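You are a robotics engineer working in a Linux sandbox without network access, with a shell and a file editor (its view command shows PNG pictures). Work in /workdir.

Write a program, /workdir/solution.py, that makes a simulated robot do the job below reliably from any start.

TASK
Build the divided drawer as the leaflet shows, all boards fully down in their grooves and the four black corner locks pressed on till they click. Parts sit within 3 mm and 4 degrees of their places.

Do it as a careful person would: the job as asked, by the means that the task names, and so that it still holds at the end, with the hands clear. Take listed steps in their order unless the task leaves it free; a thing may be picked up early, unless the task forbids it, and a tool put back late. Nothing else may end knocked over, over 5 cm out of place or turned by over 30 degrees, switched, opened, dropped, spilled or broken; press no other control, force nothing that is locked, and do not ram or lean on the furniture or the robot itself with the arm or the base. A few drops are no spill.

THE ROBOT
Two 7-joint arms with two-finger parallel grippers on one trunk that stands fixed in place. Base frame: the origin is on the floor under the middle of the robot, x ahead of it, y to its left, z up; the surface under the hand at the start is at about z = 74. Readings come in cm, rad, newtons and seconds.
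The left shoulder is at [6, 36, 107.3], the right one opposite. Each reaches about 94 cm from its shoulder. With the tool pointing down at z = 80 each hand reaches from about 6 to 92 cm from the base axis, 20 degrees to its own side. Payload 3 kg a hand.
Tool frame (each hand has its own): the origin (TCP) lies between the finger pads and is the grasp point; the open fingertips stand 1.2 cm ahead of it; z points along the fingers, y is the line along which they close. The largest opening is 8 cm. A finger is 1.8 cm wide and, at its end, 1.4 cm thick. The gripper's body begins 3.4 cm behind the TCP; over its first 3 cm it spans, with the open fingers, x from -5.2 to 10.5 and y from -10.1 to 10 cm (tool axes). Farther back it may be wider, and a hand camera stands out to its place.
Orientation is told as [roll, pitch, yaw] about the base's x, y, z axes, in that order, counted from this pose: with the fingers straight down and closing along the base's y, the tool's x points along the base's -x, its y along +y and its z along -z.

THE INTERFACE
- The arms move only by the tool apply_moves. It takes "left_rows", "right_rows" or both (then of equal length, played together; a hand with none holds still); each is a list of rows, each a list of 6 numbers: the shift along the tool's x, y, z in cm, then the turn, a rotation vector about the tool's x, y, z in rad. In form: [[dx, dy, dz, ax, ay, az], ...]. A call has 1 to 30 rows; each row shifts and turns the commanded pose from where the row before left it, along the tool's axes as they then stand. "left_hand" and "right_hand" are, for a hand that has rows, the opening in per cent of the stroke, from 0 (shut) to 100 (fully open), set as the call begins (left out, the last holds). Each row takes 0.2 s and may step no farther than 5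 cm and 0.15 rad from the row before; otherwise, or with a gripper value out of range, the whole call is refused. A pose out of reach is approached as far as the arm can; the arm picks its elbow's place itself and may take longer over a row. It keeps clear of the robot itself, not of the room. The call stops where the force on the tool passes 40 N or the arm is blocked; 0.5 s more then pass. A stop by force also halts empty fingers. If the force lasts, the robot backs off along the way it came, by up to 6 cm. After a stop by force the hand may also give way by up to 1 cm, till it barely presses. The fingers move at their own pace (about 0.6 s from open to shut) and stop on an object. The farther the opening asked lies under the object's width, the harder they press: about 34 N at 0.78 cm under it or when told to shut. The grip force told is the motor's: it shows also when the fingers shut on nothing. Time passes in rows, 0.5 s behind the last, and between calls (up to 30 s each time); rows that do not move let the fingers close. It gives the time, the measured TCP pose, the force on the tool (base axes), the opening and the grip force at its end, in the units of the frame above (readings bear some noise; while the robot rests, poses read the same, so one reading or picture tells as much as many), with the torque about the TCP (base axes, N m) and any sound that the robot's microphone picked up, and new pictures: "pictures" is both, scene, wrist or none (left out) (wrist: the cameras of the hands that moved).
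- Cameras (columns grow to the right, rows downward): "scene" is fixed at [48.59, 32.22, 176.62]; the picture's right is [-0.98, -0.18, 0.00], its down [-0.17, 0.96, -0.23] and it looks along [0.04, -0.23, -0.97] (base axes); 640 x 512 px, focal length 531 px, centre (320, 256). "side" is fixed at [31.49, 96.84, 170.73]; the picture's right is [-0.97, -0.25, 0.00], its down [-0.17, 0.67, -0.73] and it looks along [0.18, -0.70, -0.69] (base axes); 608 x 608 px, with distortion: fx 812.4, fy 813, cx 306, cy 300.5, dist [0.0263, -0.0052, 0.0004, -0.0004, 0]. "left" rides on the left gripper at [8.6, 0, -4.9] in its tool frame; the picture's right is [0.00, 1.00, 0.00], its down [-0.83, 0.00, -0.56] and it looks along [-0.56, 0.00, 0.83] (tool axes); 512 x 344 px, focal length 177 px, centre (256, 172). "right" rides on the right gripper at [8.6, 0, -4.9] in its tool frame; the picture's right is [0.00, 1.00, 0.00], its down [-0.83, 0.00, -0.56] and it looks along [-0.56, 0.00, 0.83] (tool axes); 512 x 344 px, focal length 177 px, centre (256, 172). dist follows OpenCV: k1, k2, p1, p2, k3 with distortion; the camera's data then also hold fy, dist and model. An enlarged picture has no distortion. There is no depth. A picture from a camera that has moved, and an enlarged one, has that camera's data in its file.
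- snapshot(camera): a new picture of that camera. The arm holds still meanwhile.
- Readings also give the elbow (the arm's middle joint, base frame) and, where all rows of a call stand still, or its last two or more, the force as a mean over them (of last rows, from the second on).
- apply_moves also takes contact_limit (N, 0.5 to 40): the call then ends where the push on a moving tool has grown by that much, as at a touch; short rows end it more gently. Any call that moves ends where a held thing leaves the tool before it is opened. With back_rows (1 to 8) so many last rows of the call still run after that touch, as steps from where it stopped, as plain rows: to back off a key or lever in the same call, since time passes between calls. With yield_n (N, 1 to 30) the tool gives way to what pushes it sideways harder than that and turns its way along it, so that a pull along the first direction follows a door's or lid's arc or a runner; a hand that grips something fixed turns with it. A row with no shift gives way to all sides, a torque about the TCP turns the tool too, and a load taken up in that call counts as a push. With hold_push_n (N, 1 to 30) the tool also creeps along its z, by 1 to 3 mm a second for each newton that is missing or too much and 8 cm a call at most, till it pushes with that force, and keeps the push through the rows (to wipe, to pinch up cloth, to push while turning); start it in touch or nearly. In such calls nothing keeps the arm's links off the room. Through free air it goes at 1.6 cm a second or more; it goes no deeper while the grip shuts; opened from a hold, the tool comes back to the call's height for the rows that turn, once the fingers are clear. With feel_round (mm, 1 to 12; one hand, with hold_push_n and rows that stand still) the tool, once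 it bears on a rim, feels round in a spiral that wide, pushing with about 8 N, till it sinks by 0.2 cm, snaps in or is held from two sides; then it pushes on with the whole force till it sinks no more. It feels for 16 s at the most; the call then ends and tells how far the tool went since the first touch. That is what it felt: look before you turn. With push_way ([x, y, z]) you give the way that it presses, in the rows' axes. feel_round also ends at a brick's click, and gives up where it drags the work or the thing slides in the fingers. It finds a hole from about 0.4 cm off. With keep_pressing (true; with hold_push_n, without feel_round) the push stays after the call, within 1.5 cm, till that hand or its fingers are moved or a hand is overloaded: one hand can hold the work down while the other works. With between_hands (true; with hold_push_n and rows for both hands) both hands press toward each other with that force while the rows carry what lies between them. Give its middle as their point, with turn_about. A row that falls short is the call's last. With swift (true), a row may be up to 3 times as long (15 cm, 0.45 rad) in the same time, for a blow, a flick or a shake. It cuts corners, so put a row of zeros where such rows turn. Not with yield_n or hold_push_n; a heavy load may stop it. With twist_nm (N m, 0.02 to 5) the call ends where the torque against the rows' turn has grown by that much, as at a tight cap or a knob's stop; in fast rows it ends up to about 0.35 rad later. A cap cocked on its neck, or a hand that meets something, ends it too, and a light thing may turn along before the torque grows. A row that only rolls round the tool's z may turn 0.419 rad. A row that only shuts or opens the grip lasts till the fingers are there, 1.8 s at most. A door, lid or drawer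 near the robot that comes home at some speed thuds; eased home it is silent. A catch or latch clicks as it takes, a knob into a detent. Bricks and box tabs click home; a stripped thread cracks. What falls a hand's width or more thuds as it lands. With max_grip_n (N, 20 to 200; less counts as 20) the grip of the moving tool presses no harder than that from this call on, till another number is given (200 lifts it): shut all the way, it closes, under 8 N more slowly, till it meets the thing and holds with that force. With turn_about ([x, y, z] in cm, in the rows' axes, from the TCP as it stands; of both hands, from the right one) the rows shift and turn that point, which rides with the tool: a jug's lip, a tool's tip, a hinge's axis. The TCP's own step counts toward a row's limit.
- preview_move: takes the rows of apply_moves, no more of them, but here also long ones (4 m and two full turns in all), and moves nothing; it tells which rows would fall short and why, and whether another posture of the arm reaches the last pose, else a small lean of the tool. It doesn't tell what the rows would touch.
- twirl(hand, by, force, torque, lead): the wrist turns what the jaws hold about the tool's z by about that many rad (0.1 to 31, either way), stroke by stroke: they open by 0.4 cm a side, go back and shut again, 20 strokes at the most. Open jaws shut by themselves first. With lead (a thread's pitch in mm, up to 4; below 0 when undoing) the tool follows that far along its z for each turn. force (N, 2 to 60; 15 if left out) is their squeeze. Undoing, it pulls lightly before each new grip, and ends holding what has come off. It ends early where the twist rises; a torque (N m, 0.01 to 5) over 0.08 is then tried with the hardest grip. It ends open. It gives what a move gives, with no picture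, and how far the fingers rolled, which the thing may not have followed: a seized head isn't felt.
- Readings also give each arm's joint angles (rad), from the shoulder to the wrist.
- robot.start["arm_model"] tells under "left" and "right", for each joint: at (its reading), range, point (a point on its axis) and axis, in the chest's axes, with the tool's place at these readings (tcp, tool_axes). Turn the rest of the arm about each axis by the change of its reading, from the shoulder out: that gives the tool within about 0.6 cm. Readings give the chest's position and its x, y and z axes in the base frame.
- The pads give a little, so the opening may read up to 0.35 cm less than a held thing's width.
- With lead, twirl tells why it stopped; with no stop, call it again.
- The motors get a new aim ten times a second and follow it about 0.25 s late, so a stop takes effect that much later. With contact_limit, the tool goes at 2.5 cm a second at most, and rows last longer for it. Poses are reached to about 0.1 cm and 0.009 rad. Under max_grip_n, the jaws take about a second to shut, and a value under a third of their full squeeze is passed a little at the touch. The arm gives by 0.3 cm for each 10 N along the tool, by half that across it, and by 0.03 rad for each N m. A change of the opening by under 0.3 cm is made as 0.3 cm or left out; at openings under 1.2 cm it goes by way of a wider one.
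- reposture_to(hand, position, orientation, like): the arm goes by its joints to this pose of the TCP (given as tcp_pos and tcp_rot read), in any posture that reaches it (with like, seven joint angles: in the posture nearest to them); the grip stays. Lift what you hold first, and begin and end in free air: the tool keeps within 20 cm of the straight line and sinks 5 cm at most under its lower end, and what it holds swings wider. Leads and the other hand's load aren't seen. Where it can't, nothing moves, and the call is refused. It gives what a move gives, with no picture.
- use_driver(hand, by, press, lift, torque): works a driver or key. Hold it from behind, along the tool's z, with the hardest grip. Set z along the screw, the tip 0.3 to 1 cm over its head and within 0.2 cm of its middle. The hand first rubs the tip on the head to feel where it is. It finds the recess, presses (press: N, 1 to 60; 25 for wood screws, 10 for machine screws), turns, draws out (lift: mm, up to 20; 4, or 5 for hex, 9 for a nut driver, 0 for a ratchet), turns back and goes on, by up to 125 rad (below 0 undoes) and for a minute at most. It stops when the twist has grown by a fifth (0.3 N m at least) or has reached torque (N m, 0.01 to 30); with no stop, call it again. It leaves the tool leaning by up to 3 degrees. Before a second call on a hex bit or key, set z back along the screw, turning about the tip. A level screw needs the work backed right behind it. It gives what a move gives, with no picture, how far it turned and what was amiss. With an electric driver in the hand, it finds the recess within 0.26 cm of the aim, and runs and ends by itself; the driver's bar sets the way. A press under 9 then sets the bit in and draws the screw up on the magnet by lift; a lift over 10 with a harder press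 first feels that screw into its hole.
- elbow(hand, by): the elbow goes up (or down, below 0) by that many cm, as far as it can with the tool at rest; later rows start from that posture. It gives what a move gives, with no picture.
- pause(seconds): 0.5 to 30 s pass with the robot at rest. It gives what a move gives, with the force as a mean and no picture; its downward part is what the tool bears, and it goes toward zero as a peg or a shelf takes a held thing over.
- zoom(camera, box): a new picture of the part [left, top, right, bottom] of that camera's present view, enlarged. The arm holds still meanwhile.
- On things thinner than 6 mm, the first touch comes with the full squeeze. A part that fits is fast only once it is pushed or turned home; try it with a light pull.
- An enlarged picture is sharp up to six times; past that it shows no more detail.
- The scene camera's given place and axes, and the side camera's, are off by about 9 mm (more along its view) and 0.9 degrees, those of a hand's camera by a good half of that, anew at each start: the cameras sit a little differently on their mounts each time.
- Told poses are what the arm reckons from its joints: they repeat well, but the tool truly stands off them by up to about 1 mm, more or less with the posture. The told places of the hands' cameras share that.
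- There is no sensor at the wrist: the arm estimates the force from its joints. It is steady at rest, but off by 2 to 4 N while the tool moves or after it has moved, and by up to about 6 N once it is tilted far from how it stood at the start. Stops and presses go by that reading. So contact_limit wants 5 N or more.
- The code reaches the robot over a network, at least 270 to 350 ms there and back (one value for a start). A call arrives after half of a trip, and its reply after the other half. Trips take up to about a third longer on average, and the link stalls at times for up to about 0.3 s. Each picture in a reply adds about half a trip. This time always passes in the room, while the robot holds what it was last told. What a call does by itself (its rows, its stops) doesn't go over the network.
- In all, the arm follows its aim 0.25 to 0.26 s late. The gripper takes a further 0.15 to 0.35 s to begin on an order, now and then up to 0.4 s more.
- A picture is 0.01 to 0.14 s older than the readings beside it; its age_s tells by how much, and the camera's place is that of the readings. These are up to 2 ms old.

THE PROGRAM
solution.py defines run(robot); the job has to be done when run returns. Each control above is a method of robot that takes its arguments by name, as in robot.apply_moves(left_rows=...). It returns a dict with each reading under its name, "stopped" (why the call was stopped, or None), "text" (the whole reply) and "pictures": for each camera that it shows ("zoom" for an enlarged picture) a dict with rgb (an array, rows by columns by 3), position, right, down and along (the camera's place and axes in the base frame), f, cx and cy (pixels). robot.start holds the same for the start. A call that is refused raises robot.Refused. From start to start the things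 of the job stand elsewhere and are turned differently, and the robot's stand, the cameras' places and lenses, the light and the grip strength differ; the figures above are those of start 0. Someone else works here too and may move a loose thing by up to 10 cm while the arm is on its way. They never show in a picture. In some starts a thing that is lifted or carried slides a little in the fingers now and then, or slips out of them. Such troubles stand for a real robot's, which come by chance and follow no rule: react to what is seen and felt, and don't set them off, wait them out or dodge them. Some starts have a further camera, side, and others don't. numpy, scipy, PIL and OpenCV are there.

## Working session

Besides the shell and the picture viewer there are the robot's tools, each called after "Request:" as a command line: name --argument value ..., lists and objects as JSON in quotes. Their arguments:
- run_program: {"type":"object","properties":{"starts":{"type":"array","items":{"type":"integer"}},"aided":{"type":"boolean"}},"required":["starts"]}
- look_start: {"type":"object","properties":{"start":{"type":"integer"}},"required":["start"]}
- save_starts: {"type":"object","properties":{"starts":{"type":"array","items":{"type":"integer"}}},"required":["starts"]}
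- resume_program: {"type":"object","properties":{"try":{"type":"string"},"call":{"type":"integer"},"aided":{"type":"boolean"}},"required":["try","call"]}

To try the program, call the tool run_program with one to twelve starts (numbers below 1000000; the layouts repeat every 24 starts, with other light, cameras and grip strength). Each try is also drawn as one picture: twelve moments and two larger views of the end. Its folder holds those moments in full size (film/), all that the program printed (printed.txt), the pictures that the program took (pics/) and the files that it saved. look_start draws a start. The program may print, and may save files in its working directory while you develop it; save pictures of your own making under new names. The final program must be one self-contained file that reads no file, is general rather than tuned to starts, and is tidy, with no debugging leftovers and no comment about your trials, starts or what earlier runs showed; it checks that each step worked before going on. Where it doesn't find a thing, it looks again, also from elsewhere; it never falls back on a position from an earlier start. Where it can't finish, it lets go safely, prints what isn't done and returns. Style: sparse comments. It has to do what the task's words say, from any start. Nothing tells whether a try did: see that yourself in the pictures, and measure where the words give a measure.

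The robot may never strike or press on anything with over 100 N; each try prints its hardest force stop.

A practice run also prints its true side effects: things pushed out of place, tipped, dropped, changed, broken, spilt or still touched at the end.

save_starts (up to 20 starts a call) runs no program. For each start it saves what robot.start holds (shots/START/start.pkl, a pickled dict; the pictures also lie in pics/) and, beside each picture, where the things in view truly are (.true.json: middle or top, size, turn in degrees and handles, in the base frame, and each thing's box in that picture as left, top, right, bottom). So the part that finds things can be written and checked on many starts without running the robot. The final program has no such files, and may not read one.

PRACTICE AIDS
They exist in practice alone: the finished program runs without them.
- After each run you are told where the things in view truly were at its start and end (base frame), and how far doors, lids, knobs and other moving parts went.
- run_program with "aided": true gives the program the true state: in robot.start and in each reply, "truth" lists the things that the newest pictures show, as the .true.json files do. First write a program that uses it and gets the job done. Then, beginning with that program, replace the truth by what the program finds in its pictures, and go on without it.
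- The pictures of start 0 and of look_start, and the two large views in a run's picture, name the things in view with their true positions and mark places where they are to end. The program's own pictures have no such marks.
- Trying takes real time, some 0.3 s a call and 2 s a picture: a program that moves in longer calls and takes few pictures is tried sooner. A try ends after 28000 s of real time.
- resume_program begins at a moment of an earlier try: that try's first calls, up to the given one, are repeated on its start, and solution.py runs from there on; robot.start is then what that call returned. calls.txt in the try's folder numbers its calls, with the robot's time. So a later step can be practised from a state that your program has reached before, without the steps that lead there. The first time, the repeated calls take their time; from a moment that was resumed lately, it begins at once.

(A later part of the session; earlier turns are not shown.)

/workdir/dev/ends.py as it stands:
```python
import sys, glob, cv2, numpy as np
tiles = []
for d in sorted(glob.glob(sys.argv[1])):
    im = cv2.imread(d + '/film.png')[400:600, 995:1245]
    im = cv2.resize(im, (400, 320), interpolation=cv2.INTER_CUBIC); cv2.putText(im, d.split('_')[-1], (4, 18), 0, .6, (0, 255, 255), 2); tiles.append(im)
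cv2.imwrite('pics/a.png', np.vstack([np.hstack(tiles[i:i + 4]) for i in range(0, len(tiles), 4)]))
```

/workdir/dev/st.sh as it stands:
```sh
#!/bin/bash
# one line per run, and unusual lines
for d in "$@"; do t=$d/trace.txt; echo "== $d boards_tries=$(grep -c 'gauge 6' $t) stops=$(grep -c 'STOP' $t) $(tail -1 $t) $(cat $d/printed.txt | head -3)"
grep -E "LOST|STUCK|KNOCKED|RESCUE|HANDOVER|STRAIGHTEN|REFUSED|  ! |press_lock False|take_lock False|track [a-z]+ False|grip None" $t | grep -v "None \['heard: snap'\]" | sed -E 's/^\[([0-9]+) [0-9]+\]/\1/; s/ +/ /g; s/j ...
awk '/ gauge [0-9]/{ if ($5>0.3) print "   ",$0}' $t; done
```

```bash
cd /workdir; dev/st.sh runs/054_start318 | cut -c1-200; grep -E "guarded|snap|press_lock" runs/054_start318/trace.txt | tail -42 | grep -B7 press_lock | sed -E 's/went \[[^]]*\]//; s/ +/ /g' | cut -c1-120; python3 - <<'E'
L=[l.split() for l in open('runs/053_start318/calls.txt')]
print(' '.join(f"{b[0]}{b[3][0]}:{float(b[1])-float(a[1]):.1f}" for a,b in zip(L,L[1:]) if int(b[0])>214))
E
```

```text
== runs/054_start318 boards_tries=1 stops=12 [363 146] END The long divider slipped out of the right hand.
94 ! apply_moves stopped in row 14 (right hand): the held thing left the tool; the commanded pose is now the measured one [] {'right_wrist_force': [0.2, 1.9, -0.1]}
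94 LOST long divider (47.81,-30.53,83.56,87.17) travel g
103 RESCUE left hold [ 6. -0.1 2.3] z [-0.25 -0.97 0. ] tool z [-0.05 -0.03 -1. ] lean False open 6.4 cost 10.1
121 HANDOVER right hold [-4.7 0. 3.1] z [-0.2 0. -0.98] at (46.76,-29.90,87.39,30.00) z [ 0.13 -0.72 -0.69] [-0.52 0.5 -0.69] cost 1.8
[258 96] guarded -2.23 z 75.55 F [1. 0.87 0.23] gap 3.8 
[259 96] guarded 0 z 75.56 F [ 0.96 0.71 -0.4 ] gap 2.08 
[267 96] guarded -1.6 z 82.15 F [ 0.7 -0.1 1.5] gap 2.08 STOP
[268 97] guarded -0.25 z 82.14 F [-0.21 -0.21 5.86] gap 2.08 
[269 97] guarded -0.25 z 82.1 F [-1.31 0.78 15.02] gap 2.08 
[270 97] ! apply_moves None ['heard: snap'] {'right_wrist_force': [-1.1, 2.1, 17.8]}
[270 97] guarded -0.25 z 81.99 F [-1.17 2.41 17.82] gap 2.08 
[273 97] press_lock True
--
[279 105] guarded 0 z 75.5 F [ 0.04 2.21 -0.06] gap 2.03 
[286 105] guarded -1.6 z 81.86 F [-0.1 2.1 1.4] gap 2.03 STOP
[287 105] guarded -0.25 z 81.85 F [-1.19 2.18 5.56] gap 2.03 
[288 105] guarded -0.25 z 81.84 F [-2.64 3.38 12.18] gap 2.03 
[289 105] guarded -0.25 z 81.83 F [-4.44 3.7 16.69] gap 2.03 
[290 105] ! apply_moves None ['heard: snap'] {'right_wrist_force': [-6.4, 4.3, 17.2]}
[290 105] guarded -0.25 z 81.62 F [-6.04 4.29 18.3 ] gap 2.03 
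[293 105] press_lock True
--
[307 113] guarded -1.6 z 81.86 F [-0.1 3. -1. ] gap 2.08 STOP
[308 113] guarded -0.25 z 81.86 F [-1.51 2.26 3.5 ] gap 2.08 
[309 113] guarded -0.25 z 81.84 F [-4.06 0.95 10.49] gap 2.08 
[310 113] guarded -0.25 z 81.84 F [-5.65 0.2 15.14] gap 2.08 
[311 113] guarded -0.25 z 81.82 F [-7.31 -0.52 19.58] gap 2.08 
[312 113] ! apply_moves None ['heard: snap'] {'right_wrist_force': [-7.0, -1.1, 21.7]}
[312 113] guarded -0.25 z 81.59 F [-7.03 -0.98 21.96] gap 2.05 
[315 113] press_lock True
--
[324 141] guarded 0.0 z 78.72 F [-5.3 -1.53 -0.9 ] gap 1.79 
[336 145] guarded -2.26 z 75.59 F [-1.87 0.4 1.17] gap 3.74 
[337 145] guarded 0 z 75.59 F [-2.17 0.37 1.48] gap 2.08 
[344 145] guarded -1.6 z 81.98 F [-1.1 0.7 2.5] gap 2.08 STOP
[345 145] guarded -0.25 z 81.95 F [-3.2 -0.53 8.85] gap 2.08 
[346 145] ! apply_moves None ['heard: snap'] {'right_wrist_force': [-4.2, -0.9, 15.8]}
[346 145] guarded -0.25 z 81.83 F [-3.88 -0.92 15.26] gap 2.08 
[349 145] press_lock True
215s:0.3 216z:0.6 217a:2.1 218a:2.5 219a:1.5 220a:1.7 221a:4.6 222s:0.4 223z:0.5 224a:2.0 225a:1.5 226a:2.6 227a:1.6 228a:1.7 229a:1.7 230a:1.9 231a:1.4 232a:2.1 233a:12.8 234s:0.3 235z:0.6 236a:2.2 237a:2.4 238a:1.5 239a:1.7 240a:4.1 241s:0.5 242z:0.5 243a:2.9 244a:1.7 245a:1.7 246a:1.6 247a:1.6 248a:1.7 249a:1.8 250a:2.1 251a:10.1 252s:0.3 253z:0.5 254a:2.2 255a:2.4 256a:1.5 257a:1.7 258a:5.9 259s:0.4 260z:0.5 261a:1.9 262a:1.4 263a:2.5 264a:1.6 265a:1.7 266a:1.6 267a:1.7 268a:1.6 269a:1.9 270a:2.0 271a:2.0 272a:33.5 273s:0.3 274a:2.2 275a:2.7 276a:1.5 277a:3.2 278a:1.4 279a:2.3 280s:0.3 281a:8.3 282s:0.3 283z:0.5 284a:2.2 285a:2.4 286a:1.6 287a:1.7 288a:4.9 289s:0.4 290z:0.5 291a:2.0 292a:1.4 293a:2.4 294a:1.6 295a:1.7 296a:1.7 297a:1.5 298a:2.0 299a:2.7 300s:0.5 301a:2.2 302a:2.5 303a:1.4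 304a:3.3 305a:1.8 306a:2.3 307s:0.3 308a:7.4
```

```bash
cd /workdir; cat > solution.py <<'E'
def run(robot):
    print(robot.start.get("stopped"), robot.start.get("right_tcp_pos"), robot.start.get("right_wrist_force"))
E
python3 - <<'E'
L=[l.split() for l in open('/workdir/runs/053_start318/calls.txt')]
print(' '.join(f"{b[0]}{b[3][0]}:{float(b[1])-float(a[1]):.1f}" for a,b in zip(L,L[1:]) if 14<int(b[0])<=214))
E
```

```text
15s:0.3 16a:24.2 17s:0.3 18a:2.1 19a:2.7 20a:1.5 21a:2.1 22a:1.7 23s:0.4 24z:0.5 25a:5.5 26s:0.3 27z:0.5 28a:2.7 29a:2.9 30s:0.3 31z:0.5 32a:6.8 33a:1.4 34a:1.5 35a:3.2 36s:0.4 37a:5.3 38s:0.3 39a:1.9 40a:2.4 41a:1.5 42a:2.2 43a:1.7 44s:0.3 45z:0.5 46a:5.3 47s:0.4 48z:0.5 49a:2.5 50a:4.7 51s:0.3 52z:0.6 53a:6.0 54a:1.4 55a:1.5 56a:3.2 57s:0.4 58a:6.9 59s:0.3 60a:2.2 61a:2.4 62a:1.4 63a:2.1 64a:1.6 65s:0.4 66z:0.5 67a:5.3 68s:0.4 69z:0.5 70a:2.5 71a:1.4 72a:1.4 73a:4.7 74s:0.4 75z:0.5 76a:5.9 77a:1.4 78a:1.3 79a:3.2 80s:0.4 81a:5.3 82s:0.3 83a:1.9 84a:2.4 85a:1.9 86a:2.0 87a:1.7 88s:0.3 89z:0.5 90a:5.4 91s:0.4 92z:0.5 93a:2.8 94a:3.3 95s:0.3 96z:0.5 97a:3.0 98a:1.9 99s:0.3 100z:0.5 101a:3.6 102s:0.4 103z:0.5 104a:2.6 105s:0.3 106z:0.5 107a:5.9 108a:1.5 109a:1.5 110a:1.4 111a:4.7 112s:0.3 113z:0.5 114a:6.0 115a:1.5 116a:1.4 117a:3.3 118s:0.4 119a:5.6 120s:0.4 121a:1.8 122a:2.7 123a:1.3 124a:2.1 125a:1.6 126s:0.4 127z:0.5 128a:5.5 129s:0.4 130z:0.5 131a:2.6 132a:1.5 133a:1.5 134a:4.6 135s:0.4 136z:0.5 137a:5.7 138a:1.5 139a:1.3 140a:3.2 141s:0.4 142a:5.7 143s:0.4 144a:2.0 145a:2.5 146a:1.3 147a:2.0 148a:1.7 149s:0.3 150z:0.5 151a:4.0 152s:0.4 153z:0.4 154a:2.5 155a:4.6 156s:0.4 157z:0.4 158a:5.7 159a:1.5 160a:1.4 161a:3.3 162s:0.3 163a:3.0 164s:0.4 165a:2.1 166a:2.7 167a:1.4 168a:2.1 169a:1.7 170s:0.3 171z:0.5 172a:4.9 173s:0.4 174z:0.5 175a:2.7 176a:4.7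 177s:0.3 178z:0.6 179a:6.0 180a:1.4 181a:1.4 182a:3.3 183s:0.3 184a:3.3 185s:0.4 186a:2.1 187a:2.5 188a:1.6 189a:2.0 190a:1.7 191s:0.4 192z:0.5 193a:4.9 194s:0.3 195z:0.5 196a:2.9 197a:1.4 198a:4.8 199s:0.3 200z:0.5 201a:5.9 202a:1.4 203a:1.5 204a:3.4 205s:0.3 206a:5.4 207s:0.3 208z:0.7 209z:0.7 210z:0.7 211z:0.8 212a:12.6 213r:1.8 214a:4.0
```

Request:
resume_program --try "053_start318" --call 214

```text
start 318: the program ran to its end; ended at 466 s after 0 calls; force stops 1, the hardest at 40 N; side effects: none; picture: runs/055_start318/film.png
truly, at the start (base frame, cm): drawer front middle [49.3, 0.7, 77.6], turned -177.0 degrees; drawer back middle [49.6, -4.9, 77.2], turned -177.0 degrees; long divider middle [49.8, -8.6, 76.8], turned 3.0 degrees; long divider middle [50.0, -12.0, 76.8], turned 3.0 degrees; long divider middle [47.4, -51.0, 76.8], turned -2.0 degrees; short divider middle [47.3, -54.5, 76.8], turned -2.0 degrees; short divider middle [47.2, -58.0, 76.8], turned -2.0 degrees; short divider middle [47.1, -61.5, 76.8], turned -2.0 degrees; corner lock middle [30.2, -40.3, 74.6], turned -29.0 degrees; corner lock middle [35.4, -67.2, 74.6], turned -49.0 degrees; corner lock middle [31.9, -55.6, 74.6], turned -50.0 degrees; corner lock middle [63.6, -65.6, 74.6], turned -161.0 degrees; wide board holder middle [49.7, -6.1, 74.9], turned -87.0 degrees; narrow board holder middle [47.2, -56.2, 74.9], turned -92.0 degrees; drawer base middle [48.3, -31.4, 77.4], turned -90.0 degrees
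truly, at the end (base frame, cm): drawer front middle [34.4, -31.3, 77.1], turned -90.0 degrees; drawer back middle [59.3, -31.1, 77.5], turned -90.0 degrees; long divider middle [47.5, -31.2, 77.1], turned 90.0 degrees; long divider middle [41.9, -31.2, 77.1], turned 90.0 degrees; long divider middle [53.1, -31.2, 77.1], turned 90.0 degrees; short divider middle [47.5, -24.6, 77.1], turned 1.0 degrees; short divider middle [47.5, -37.8, 77.1], turned 0.0 degrees; short divider middle [47.5, -31.2, 77.1], turned 0.0 degrees; corner lock middle [30.2, -40.3, 74.6], turned -29.0 degrees; corner lock middle [35.4, -67.2, 74.6], turned -49.0 degrees; corner lock middle [31.9, -55.6, 74.6], turned -50.0 degrees; corner lock middle [63.6, -65.6, 74.6], turned -161.0 degrees; narrow board holder middle [47.2, -56.2, 74.9], turned -92.0 degrees; blue valve middle [58.0, -73.5, 76.7], turned -90.0 degrees; blue valve middle [58.0, -79.5, 76.7], turned -90.0 degrees; blue valve middle [58.0, -85.5, 76.7], turned -90.0 degrees
truly, parts that move: jack crank turns from 0 (shut) to 5400 (open) degrees: -0 at the start, -0 to -0 on the way, -0 at the end
None [35.33, -67.33, 81.58] [1.6, -1.2, -0.3]
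```

```bash
cd /workdir && cat dev/build.sh && dev/build.sh && cmp solution.py dev/final_052.py && wc -l solution.py && ls runs | tail -30
```

```text
#!/bin/bash
cd /workdir; cat src/*.py > dev/sol.py; cp dev/sol.py solution.py; for f in "$@"; do cat dev/$f >> solution.py; done; python3 -m py_compile solution.py && wc -l solution.py
2511 solution.py
2511 solution.py
048_start300
049_start153
049_start154
049_start155
049_start156
050_start154
050_start157
050_start158
050_start159
051_start159
051_start160
051_start161
052_start308
052_start309
052_start310
052_start311
052_start312
052_start313
052_start314
052_start315
053_start316
053_start317
053_start318
053_start319
053_start320
053_start321
053_start322
053_start323
054_start318
055_start318
```

Request:
run_program --starts '[324,325,326,327,328,329,330,331]' --aided false

```text
start 324: the program ran to its end; ended at 801 s after 342 calls; force stops 0; side effects: none; picture: runs/056_start324/film.png
truly, at the start (base frame, cm): drawer front middle [73.2, 35.9, 77.6], turned 178.0 degrees; drawer back middle [73.0, 30.2, 77.2], turned 178.0 degrees; long divider middle [72.9, 26.5, 76.8], turned -2.0 degrees; long divider middle [72.8, 23.1, 76.8], turned -2.0 degrees; long divider middle [69.3, -18.5, 76.8], turned 6.0 degrees; short divider middle [69.7, -22.0, 76.8], turned 6.0 degrees; short divider middle [70.1, -25.5, 76.8], turned 6.0 degrees; short divider middle [70.5, -29.0, 76.8], turned 6.0 degrees; corner lock middle [56.7, -4.2, 74.6], turned -129.0 degrees; corner lock middle [54.2, -24.6, 74.6], turned -76.0 degrees; corner lock middle [55.1, -10.5, 74.6], turned -130.0 degrees; corner lock middle [87.6, -28.9, 74.6], turned 125.0 degrees; narrow board holder middle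 [69.9, -23.8, 74.9], turned -84.0 degrees; wide board holder middle [73.0, 29.0, 74.9], turned -92.0 degrees; blue valve middle [83.0, -38.5, 76.7], turned -90.0 degrees; drawer base middle [73.3, 3.6, 77.4], turned -90.0 degrees
truly, at the end (base frame, cm): drawer front middle [59.0, 3.6, 77.1], turned -90.0 degrees; drawer back middle [83.8, 3.6, 77.5], turned -90.0 degrees; long divider middle [72.0, 3.6, 77.1], turned -90.0 degrees; long divider middle [66.4, 3.6, 77.1], turned -90.0 degrees; long divider middle [77.6, 3.6, 77.1], turned -90.0 degrees; short divider middle [72.0, -3.0, 77.1], turned 0.0 degrees; short divider middle [72.0, 3.6, 77.1], turned 0.0 degrees; short divider middle [72.0, 10.2, 77.1], turned 0.0 degrees; corner lock middle [61.3, 17.4, 80.9], turned -134.0 degrees; corner lock middle [83.9, -10.4, 80.9], turned 55.0 degrees; corner lock middle [83.9, 17.6, 80.9], turned 174.0 degrees; corner lock middle [61.3, -10.2, 80.9], turned -55.0 degrees
The corner lock slipped out of the right hand.

start 325: the program ran to its end; ended at 673 s after 317 calls; force stops 0; side effects: none; picture: runs/056_start325/film.png
truly, at the start (base frame, cm): drawer front middle [57.5, 35.2, 77.6], turned -180.0 degrees; drawer back middle [57.5, 29.5, 77.2], turned -180.0 degrees; long divider middle [57.5, 25.8, 76.8], turned 0.0 degrees; long divider middle [57.5, 22.4, 76.8], turned 0.0 degrees; long divider middle [53.3, -16.2, 76.8], turned 0.0 degrees; short divider middle [53.3, -19.7, 76.8], turned 0.0 degrees; short divider middle [53.2, -23.2, 76.8], turned 0.0 degrees; short divider middle [53.2, -26.7, 76.8], turned 0.0 degrees; corner lock middle [37.6, -33.0, 74.6], turned -18.0 degrees; corner lock middle [34.2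, -26.1, 74.6], turned 70.0 degrees; corner lock middle [73.3, -26.9, 74.6], turned -110.0 degrees; corner lock middle [66.8, -30.4, 74.6], turned 158.0 degrees; narrow board holder middle [53.3, -21.4, 74.9], turned -90.0 degrees; wide board holder middle [57.5, 28.3, 74.9], turned -90.0 degrees; drawer base middle [53.3, 3.6, 77.4], turned -90.0 degrees; blue valve middle [63.0, -38.5, 76.7], turned -90.0 degrees
truly, at the end (base frame, cm): drawer front middle [39.4, 3.8, 77.1], turned -90.0 degrees; drawer back middle [64.5, 3.5, 77.5], turned -91.0 degrees; long divider middle [52.6, 3.7, 77.1], turned -91.0 degrees; long divider middle [47.0, 3.7, 77.1], turned -91.0 degrees; long divider middle [58.2, 3.6, 77.1], turned 89.0 degrees; short divider middle [52.7, 10.2, 77.1], turned -1.0 degrees; short divider middle [52.5, -3.0, 77.1], turned -1.0 degrees; short divider middle [52.6, 3.6, 77.1], turned -1.0 degrees; corner lock middle [64.6, 17.5, 80.9], turned -175.0 degrees; corner lock middle [64.3, -10.5, 80.9], turned 47.0 degrees; corner lock middle [42.0, 17.6, 80.9], turned -74.0 degrees; corner lock middle [41.7, -10.0, 80.9], turned -142.0 degrees
truly, parts that move: jack crank turns from 0 (shut) to 5400 (open) degrees: -0 at the start, -0 to -0 on the way, -0 at the end

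start 326: the program ran to its end; ended at 654 s after 294 calls; force stops 0; side effects: none; picture: runs/056_start326/film.png
truly, at the start (base frame, cm): drawer front middle [53.2, 30.2, 77.6], turned 180.0 degrees; drawer back middle [53.2, 24.6, 77.2], turned 180.0 degrees; long divider middle [53.2, 20.9, 76.8], turned 0.0 degrees; long divider middle [53.2, 17.5, 76.8], turned 0.0 degrees; long divider middle [47.9, -24.1, 76.8], turned 5.0 degrees; short divider middle [48.3, -27.6, 76.8], turned 5.0 degrees; short divider middle [48.6, -31.1, 76.8], turned 5.0 degrees; short divider middle [48.9, -34.6, 76.8], turned 5.0 degrees; corner lock middle [28.1, -19.1, 74.6], turned 121.0 degrees; corner lock middle [31.0, -10.7, 74.6], turned -54.0 degrees; corner lock middle [31.5, -33.5, 74.6], turned 68.0 degrees; corner lock middle [29.9, -24.0, 74.6], turned 121.0 degrees; drawer leaflet middle [76.5, -8.6, 87.3], turned -89.0 degrees; narrow board holder middle [48.4, -29.4, 74.9], turned -85.0 degrees; wide board holder middle [53.2, 23.4, 74.9], turned -90.0 degrees; drawer base middle [48.2, -1.4, 77.4], turned -90.0 degrees
truly, at the end (base frame, cm): drawer front middle [34.4, -1.3, 77.1], turned -90.0 degrees; drawer back middle [59.3, -1.3, 77.5], turned -90.0 degrees; long divider middle [47.4, -1.3, 77.1], turned -90.0 degrees; long divider middle [41.8, -1.3, 77.1], turned -90.0 degrees; long divider middle [53.0, -1.3, 77.1], turned 90.0 degrees; short divider middle [47.5, -7.9, 77.1], turned 0.0 degrees; short divider middle [47.5, -1.3, 77.1], turned 0.0 degrees; short divider middle [47.5, 5.3, 77.1], turned 0.0 degrees; corner lock middle [36.7, 12.5, 80.9], turned 146.0 degrees; corner lock middle [59.3, 12.6, 80.9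], turned -134.0 degrees; corner lock middle [59.3, -15.4, 80.9], turned 63.0 degrees; corner lock middle [36.7, -15.1, 80.9], turned -179.0 degrees
truly, parts that move: jack crank turns from 0 (shut) to 5400 (open) degrees: -0 at the start, -0 to -0 on the way, -0 at the end

start 327: the program ran to its end; ended at 712 s after 320 calls; force stops 0; side effects: none; picture: runs/056_start327/film.png
truly, at the start (base frame, cm): drawer front middle [58.6, 35.6, 77.6], turned -179.0 degrees; drawer back middle [58.7, 30.0, 77.2], turned -179.0 degrees; long divider middle [58.7, 26.3, 76.8], turned 1.0 degrees; long divider middle [58.8, 22.9, 76.8], turned 1.0 degrees; long divider middle [62.2, -16.1, 76.8], turned 2.0 degrees; short divider middle [62.3, -19.6, 76.8], turned 2.0 degrees; short divider middle [62.5, -23.1, 76.8], turned 2.0 degrees; short divider middle [62.6, -26.6, 76.8], turned 2.0 degrees; corner lock middle [45.5, -8.2, 74.6], turned -57.0 degrees; corner lock middle [43.7, -21.1, 74.6], turned 128.0 degrees; corner lock middle [48.3, -31.8, 74.6], turned 170.0 degrees; corner lock middle [78.1, -27.0, 74.6], turned -74.0 degrees; narrow board holder middle [62.4, -21.3, 74.9], turned -88.0 degrees; wide board holder middle [58.7, 28.8, 74.9], turned -89.0 degrees; blue valve middle [73.0, -38.5, 76.7], turned -90.0 degrees; drawer base middle [63.3, 3.6, 77.4], turned -90.0 degrees
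truly, at the end (base frame, cm): drawer front middle [49.4, 3.5, 77.1], turned -90.0 degrees; drawer back middle [74.4, 3.4, 77.5], turned -90.0 degrees; long divider middle [62.5, 3.4, 77.1], turned 90.0 degrees; long divider middle [56.9, 3.5, 77.1], turned -90.0 degrees; long divider middle [68.1, 3.4, 77.1], turned -90.0 degrees; short divider middle [62.6, 10.0, 77.1], turned 0.0 degrees; short divider middle [62.5, -3.2, 77.1], turned 0.0 degrees; short divider middle [62.5, 3.5, 77.1], turned 0.0 degrees; corner lock middle [51.7, -10.3, 80.9], turned -88.0 degrees; corner lock middle [74.4, 17.4, 80.9], turned -147.0 degrees; corner lock middle [74.3, -10.6, 80.9], turned 54.0 degrees; corner lock middle [51.8, 17.3, 80.9], turned -49.0 degrees

start 328: the program ran to its end; ended at 665 s after 287 calls; force stops 0; side effects: none; picture: runs/056_start328/film.png
truly, at the start (base frame, cm): drawer front middle [46.5, 31.1, 77.6], turned 180.0 degrees; drawer back middle [46.5, 25.4, 77.2], turned 180.0 degrees; long divider middle [46.5, 21.7, 76.8], turned 0.0 degrees; long divider middle [46.5, 18.3, 76.8], turned 0.0 degrees; long divider middle [42.2, -24.8, 76.8], turned 1.0 degrees; short divider middle [42.3, -28.3, 76.8], turned 1.0 degrees; short divider middle [42.3, -31.8, 76.8], turned 1.0 degrees; short divider middle [42.4, -35.3, 76.8], turned 1.0 degrees; corner lock middle [30.4, -7.2, 74.6], turned -98.0 degrees; corner lock middle [31.1, -18.3, 74.6], turned 106.0 degrees; corner lock middle [63.8, -33.1, 74.6], turned -68.0 degrees; corner lock middle [55.3, -20.2, 74.6], turned 97.0 degrees; red valve middle [66.0, -43.5, 76.7], turned -90.0 degrees; blue valve middle [58.0, -43.5, 76.7], turned -90.0 degrees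; narrow board holder middle [42.3, -30.0, 74.9], turned -89.0 degrees; red valve middle [66.0, -49.5, 76.7], turned -90.0 degrees
truly, at the end (base frame, cm): drawer front middle [34.4, -1.4, 77.1], turned -90.0 degrees; drawer back middle [59.3, -1.1, 77.5], turned -89.0 degrees; long divider middle [47.5, -1.2, 77.1], turned -90.0 degrees; long divider middle [41.9, -1.3, 77.1], turned -90.0 degrees; long divider middle [53.1, -1.2, 77.1], turned -90.0 degrees; short divider middle [47.5, -7.9, 77.1], turned 0.0 degrees; short divider middle [47.5, -1.2, 77.1], turned 0.0 degrees; short divider middle [47.4, 5.4, 77.1], turned 1.0 degrees; corner lock middle [59.2, 12.8, 80.9], turned 178.0 degrees; corner lock middle [36.6, 12.4, 80.9], turned 111.0 degrees; corner lock middle [59.4, -15.2, 80.9], turned -92.0 degrees; corner lock middle [36.8, -15.2, 80.9], turned 80.0 degrees

start 329: the program ran to its end; ended at 687 s after 304 calls; force stops 0; side effects: none; picture: runs/056_start329/film.png
truly, at the start (base frame, cm): drawer front middle [44.8, 31.0, 77.6], turned -137.0 degrees; drawer back middle [48.7, 26.9, 77.2], turned -137.0 degrees; long divider middle [51.2, 24.2, 76.8], turned 43.0 degrees; long divider middle [53.5, 21.7, 76.8], turned 43.0 degrees; long divider middle [75.1, -9.8, 76.8], turned 46.0 degrees; short divider middle [77.6, -12.2, 76.8], turned 46.0 degrees; short divider middle [80.2, -14.6, 76.8], turned 46.0 degrees; short divider middle [82.7, -17.0, 76.8], turned 46.0 degrees; corner lock middle [55.5, -14.7, 74.6], turned -52.0 degrees; corner lock middle [52.7, -9.9, 74.6], turned -150.0 degrees; corner lock middle [90.3, -17.5, 74.6], turned -26.0 degrees; corner lock middle [70.5, -28.8, 74.6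], turned 123.0 degrees; wide board holder middle [49.5, 26.0, 74.9], turned -47.0 degrees; drawer base middle [63.4, 4.9, 77.4], turned -45.0 degrees; drawer leaflet middle [90.1, 21.9, 87.3], turned -46.0 degrees; narrow board holder middle [78.9, -13.4, 74.9], turned -44.0 degrees
truly, at the end (base frame, cm): drawer front middle [53.7, -5.0, 77.1], turned -45.0 degrees; drawer back middle [71.4, 12.6, 77.5], turned -45.0 degrees; long divider middle [63.1, 4.3, 77.1], turned -45.0 degrees; long divider middle [59.1, 0.4, 77.1], turned -45.0 degrees; long divider middle [67.0, 8.3, 77.1], turned -45.0 degrees; short divider middle [67.7, -0.4, 77.1], turned 45.0 degrees; short divider middle [63.1, 4.4, 77.1], turned 45.0 degrees; short divider middle [58.4, 9.0, 77.1], turned 45.0 degrees; corner lock middle [81.3, 2.6, 80.9], turned -153.0 degrees; corner lock middle [65.0, -13.1, 80.9], turned -167.0 degrees; corner lock middle [45.6, 6.5, 80.9], turned -99.0 degrees; corner lock middle [61.6, 22.5, 80.9], turned -121.0 degrees; jack crank middle [23.9, 66.4, 72.5], turned to -0.0 degrees (shut 0.0, open 5400.0); jack table middle [33.9, 76.4, 75.0], slid to -0.0 (shut 0.0, open 30.0)
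truly, parts that move: jack crank turns from 0 (shut) to 5400 (open) degrees: -0 at the start, -0 to -0 on the way, -0 at the end; jack table slides from 0 (shut) to 300 (open) mm: -0 at the start, -0 to -0 on the way, -0 at the end

start 330: the program ran to its end; ended at 668 s after 293 calls; force stops 0; side effects: none; picture: runs/056_start330/film.png
truly, at the start (base frame, cm): drawer front middle [53.6, -5.1, 77.6], turned 179.0 degrees; drawer back middle [53.5, -10.8, 77.2], turned 179.0 degrees; long divider middle [53.4, -14.5, 76.8], turned -1.0 degrees; long divider middle [53.4, -17.9, 76.8], turned -1.0 degrees; long divider middle [51.8, -56.3, 76.8], turned 3.0 degrees; short divider middle [52.0, -59.7, 76.8], turned 3.0 degrees; short divider middle [52.2, -63.2, 76.8], turned 3.0 degrees; short divider middle [52.3, -66.7, 76.8], turned 3.0 degrees; corner lock middle [36.4, -66.8, 74.6], turned -32.0 degrees; corner lock middle [33.0, -55.3, 74.6], turned 55.0 degrees; corner lock middle [34.6, -32.1, 74.6], turned -80.0 degrees; corner lock middle [71.2, -44.3, 74.6], turned 125.0 degrees; wide board holder middle [53.5, -12.0, 74.9], turned -91.0 degrees; narrow board holder middle [52.1, -61.5, 74.9], turned -87.0 degrees; drawer base middle [53.2, -36.4, 77.4], turned -90.0 degrees; blue valve middle [63.0, -78.5, 76.7], turned -90.0 degrees
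truly, at the end (base frame, cm): drawer front middle [39.4, -36.5, 77.1], turned -90.0 degrees; drawer back middle [64.3, -36.5, 77.5], turned -90.0 degrees; long divider middle [52.6, -36.5, 77.1], turned 90.0 degrees; long divider middle [47.0, -36.5, 77.1], turned 90.0 degrees; long divider middle [58.2, -36.5, 77.1], turned 90.0 degrees; short divider middle [52.6, -29.9, 77.1], turned 0.0 degrees; short divider middle [52.5, -43.1, 77.1], turned 0.0 degrees; short divider middle [52.5, -36.5, 77.1], turned 0.0 degrees; corner lock middle [41.7, -50.3, 80.9], turned -128.0 degrees; corner lock middle [64.3, -50.5, 80.9], turned 79.0 degrees; corner lock middle [64.3, -22.5, 80.9], turned -97.0 degrees; corner lock middle [41.7, -22.7, 80.9], turned -151.0 degrees

start 331: the program ran to its end; ended at 626 s after 292 calls; force stops 0; side effects: none; picture: runs/056_start331/film.png
truly, at the start (base frame, cm): drawer front middle [47.9, 29.7, 77.6], turned -179.0 degrees; drawer back middle [47.9, 24.1, 77.2], turned -179.0 degrees; long divider middle [48.0, 20.4, 76.8], turned 1.0 degrees; long divider middle [48.0, 17.0, 76.8], turned 1.0 degrees; long divider middle [46.0, -20.9, 76.8], turned 3.0 degrees; short divider middle [46.2, -24.4, 76.8], turned 3.0 degrees; short divider middle [46.4, -27.9, 76.8], turned 3.0 degrees; short divider middle [46.6, -31.4, 76.8], turned 3.0 degrees; corner lock middle [29.8, -32.6, 74.6], turned -29.0 degrees; corner lock middle [42.7, -36.7, 74.6], turned -111.0 degrees; corner lock middle [62.7, -30.9, 74.6], turned 67.0 degrees; corner lock middle [67.4, -37.3, 74.6], turned -109.0 degrees; narrow board holder middle [46.3, -26.2, 74.9], turned -87.0 degrees; blue valve middle [58.0, -43.5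, 76.7], turned -90.0 degrees; red valve middle [66.0, -43.5, 76.7], turned -90.0 degrees; drawer leaflet middle [77.6, -9.6, 87.3], turned -90.0 degrees
truly, at the end (base frame, cm): drawer front middle [34.5, -1.3, 77.1], turned -90.0 degrees; drawer back middle [59.5, -1.0, 77.5], turned -90.0 degrees; long divider middle [53.3, -1.1, 77.1], turned -90.0 degrees; long divider middle [47.7, -1.1, 77.1], turned 90.0 degrees; long divider middle [42.1, -1.2, 77.1], turned 90.0 degrees; short divider middle [47.6, 5.5, 77.1], turned 1.0 degrees; short divider middle [47.7, -7.7, 77.1], turned 1.0 degrees; short divider middle [47.7, -1.1, 77.1], turned 1.0 degrees; corner lock middle [36.8, 12.5, 80.9], turned 7.0 degrees; corner lock middle [37.0, -15.1, 80.9], turned -15.0 degrees; corner lock middle [59.4, 12.9, 80.9], turned 106.0 degrees; corner lock middle [59.6, -15.1, 80.9], turned -133.0 degrees
```

```bash
cd /workdir && cmp solution.py dev/final_052.py && echo same; for d in runs/056_*; do echo "== $d"; cat $d/printed.txt | tail -15; done; python3 dev/ends.py 'runs/056_*'; ls -la pics/a.png
```

```text
same
== runs/056_start324
The corner lock slipped out of the right hand.
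== runs/056_start325
== runs/056_start326
== runs/056_start327
== runs/056_start328
== runs/056_start329
== runs/056_start330
== runs/056_start331
-rw-r--r-- 1 agent agent 1538169 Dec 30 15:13 pics/a.png
```

View /workdir/pics/a.png

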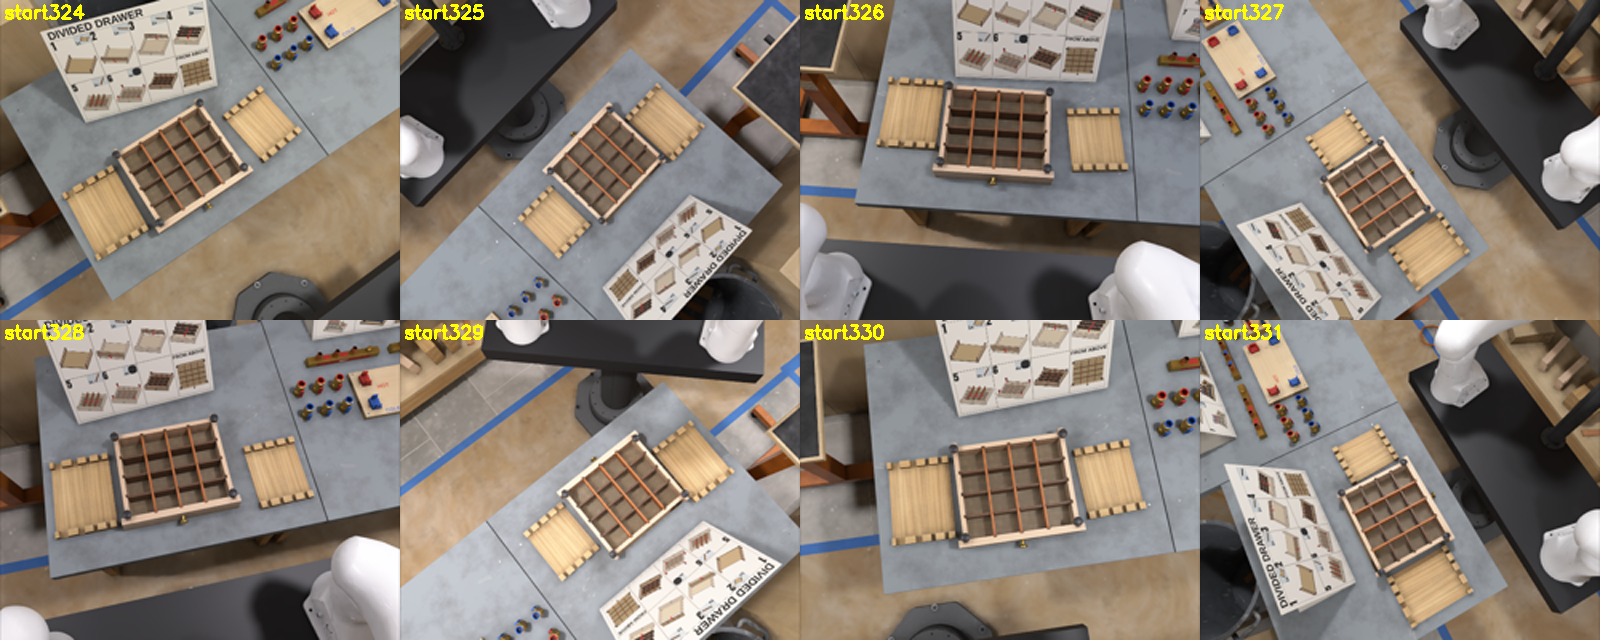

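```bash
cd /workdir && grep -nE "truth|open\(|pickle|imwrite|\.save\(|TODO|debug|DEBUG|start [0-9]" solution.py; echo "--- imports"; grep -nE "^(import|from) " solution.py; echo "--- prints"; grep -n "print(" solution.py; echo "--- comments"; grep -c "#" solution.py; ls runs/056_start324 runs/053_start318; sed -n '92,102p;208,216p;268,275p;294,299p' runs/053_start318/calls.txt | cut -c1-220
```

```text
--- imports
6:import copy
7:import functools
8:import itertools
9:from collections import Counter, namedtuple
11:import cv2
12:import numpy as np
13:from scipy import ndimage
14:from scipy.spatial import cKDTree
15:from scipy.spatial.transform import Rotation
--- prints
753:                print(f"The {load.kind.name} slipped out of the {self.side} hand.")
1071:    def shows_print(self, views, T):
1089:            if score > least and room > -0.3 and new and self.shows_print(views, T):
2504:        print(f"Not done: {trouble}. Parts not fitted: {dict(missing)}")
2511:            print(f"The {arm.side} hand isn't clear: {trouble}")
--- comments
19
runs/053_start318:
calls.txt
film
film.png
pics
printed.txt
solution.py

runs/056_start324:
calls.txt
film
film.png
pics
printed.txt
solution.py
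92 218.9 s zoom
93 221.7 s apply_moves
94 225.0 s apply_moves
95 225.3 s snapshot
96 225.8 s zoom
97 228.8 s apply_moves
98 230.7 s apply_moves
99 231.0 s snapshot
100 231.5 s zoom
101 235.1 s apply_moves
102 235.5 s snapshot
208 444.8 s zoom
209 445.5 s zoom
210 446.2 s zoom
211 447.0 s zoom
212 459.6 s apply_moves
213 461.4 s reposture_to
214 465.4 s apply_moves
215 465.7 s snapshot
216 466.3 s zoom
268 577.3 s apply_moves
269 579.2 s apply_moves
270 581.2 s apply_moves
271 583.2 s apply_moves
272 616.7 s apply_moves
273 617.0 s snapshot
274 619.2 s apply_moves
275 621.9 s apply_moves
294 660.8 s apply_moves
295 662.5 s apply_moves
296 664.2 s apply_moves
297 665.7 s apply_moves
298 667.7 s apply_moves
299 670.4 s apply_moves
```

View /workdir/runs/056_start324/film.png

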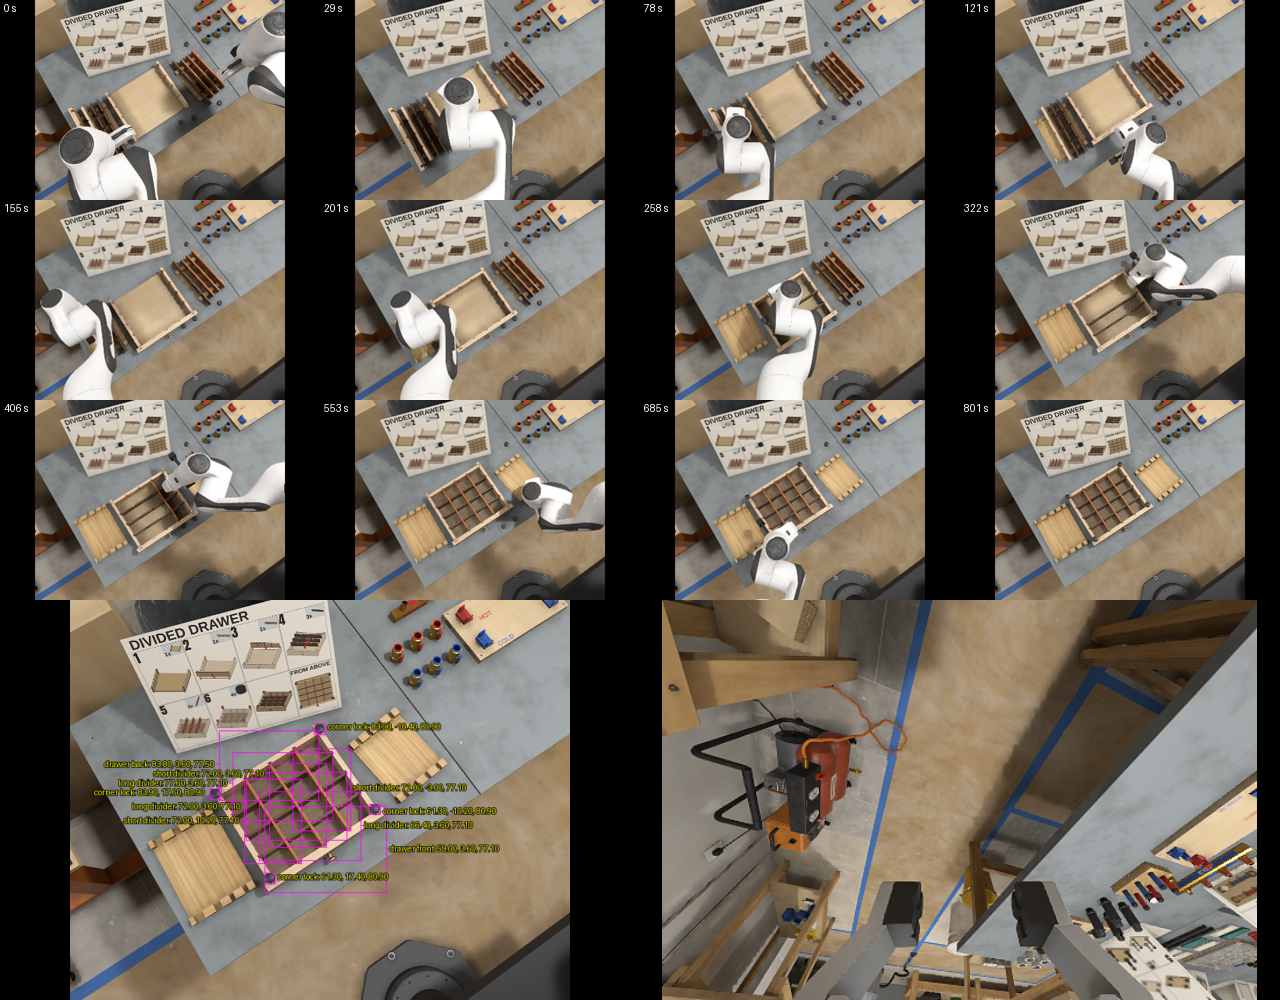

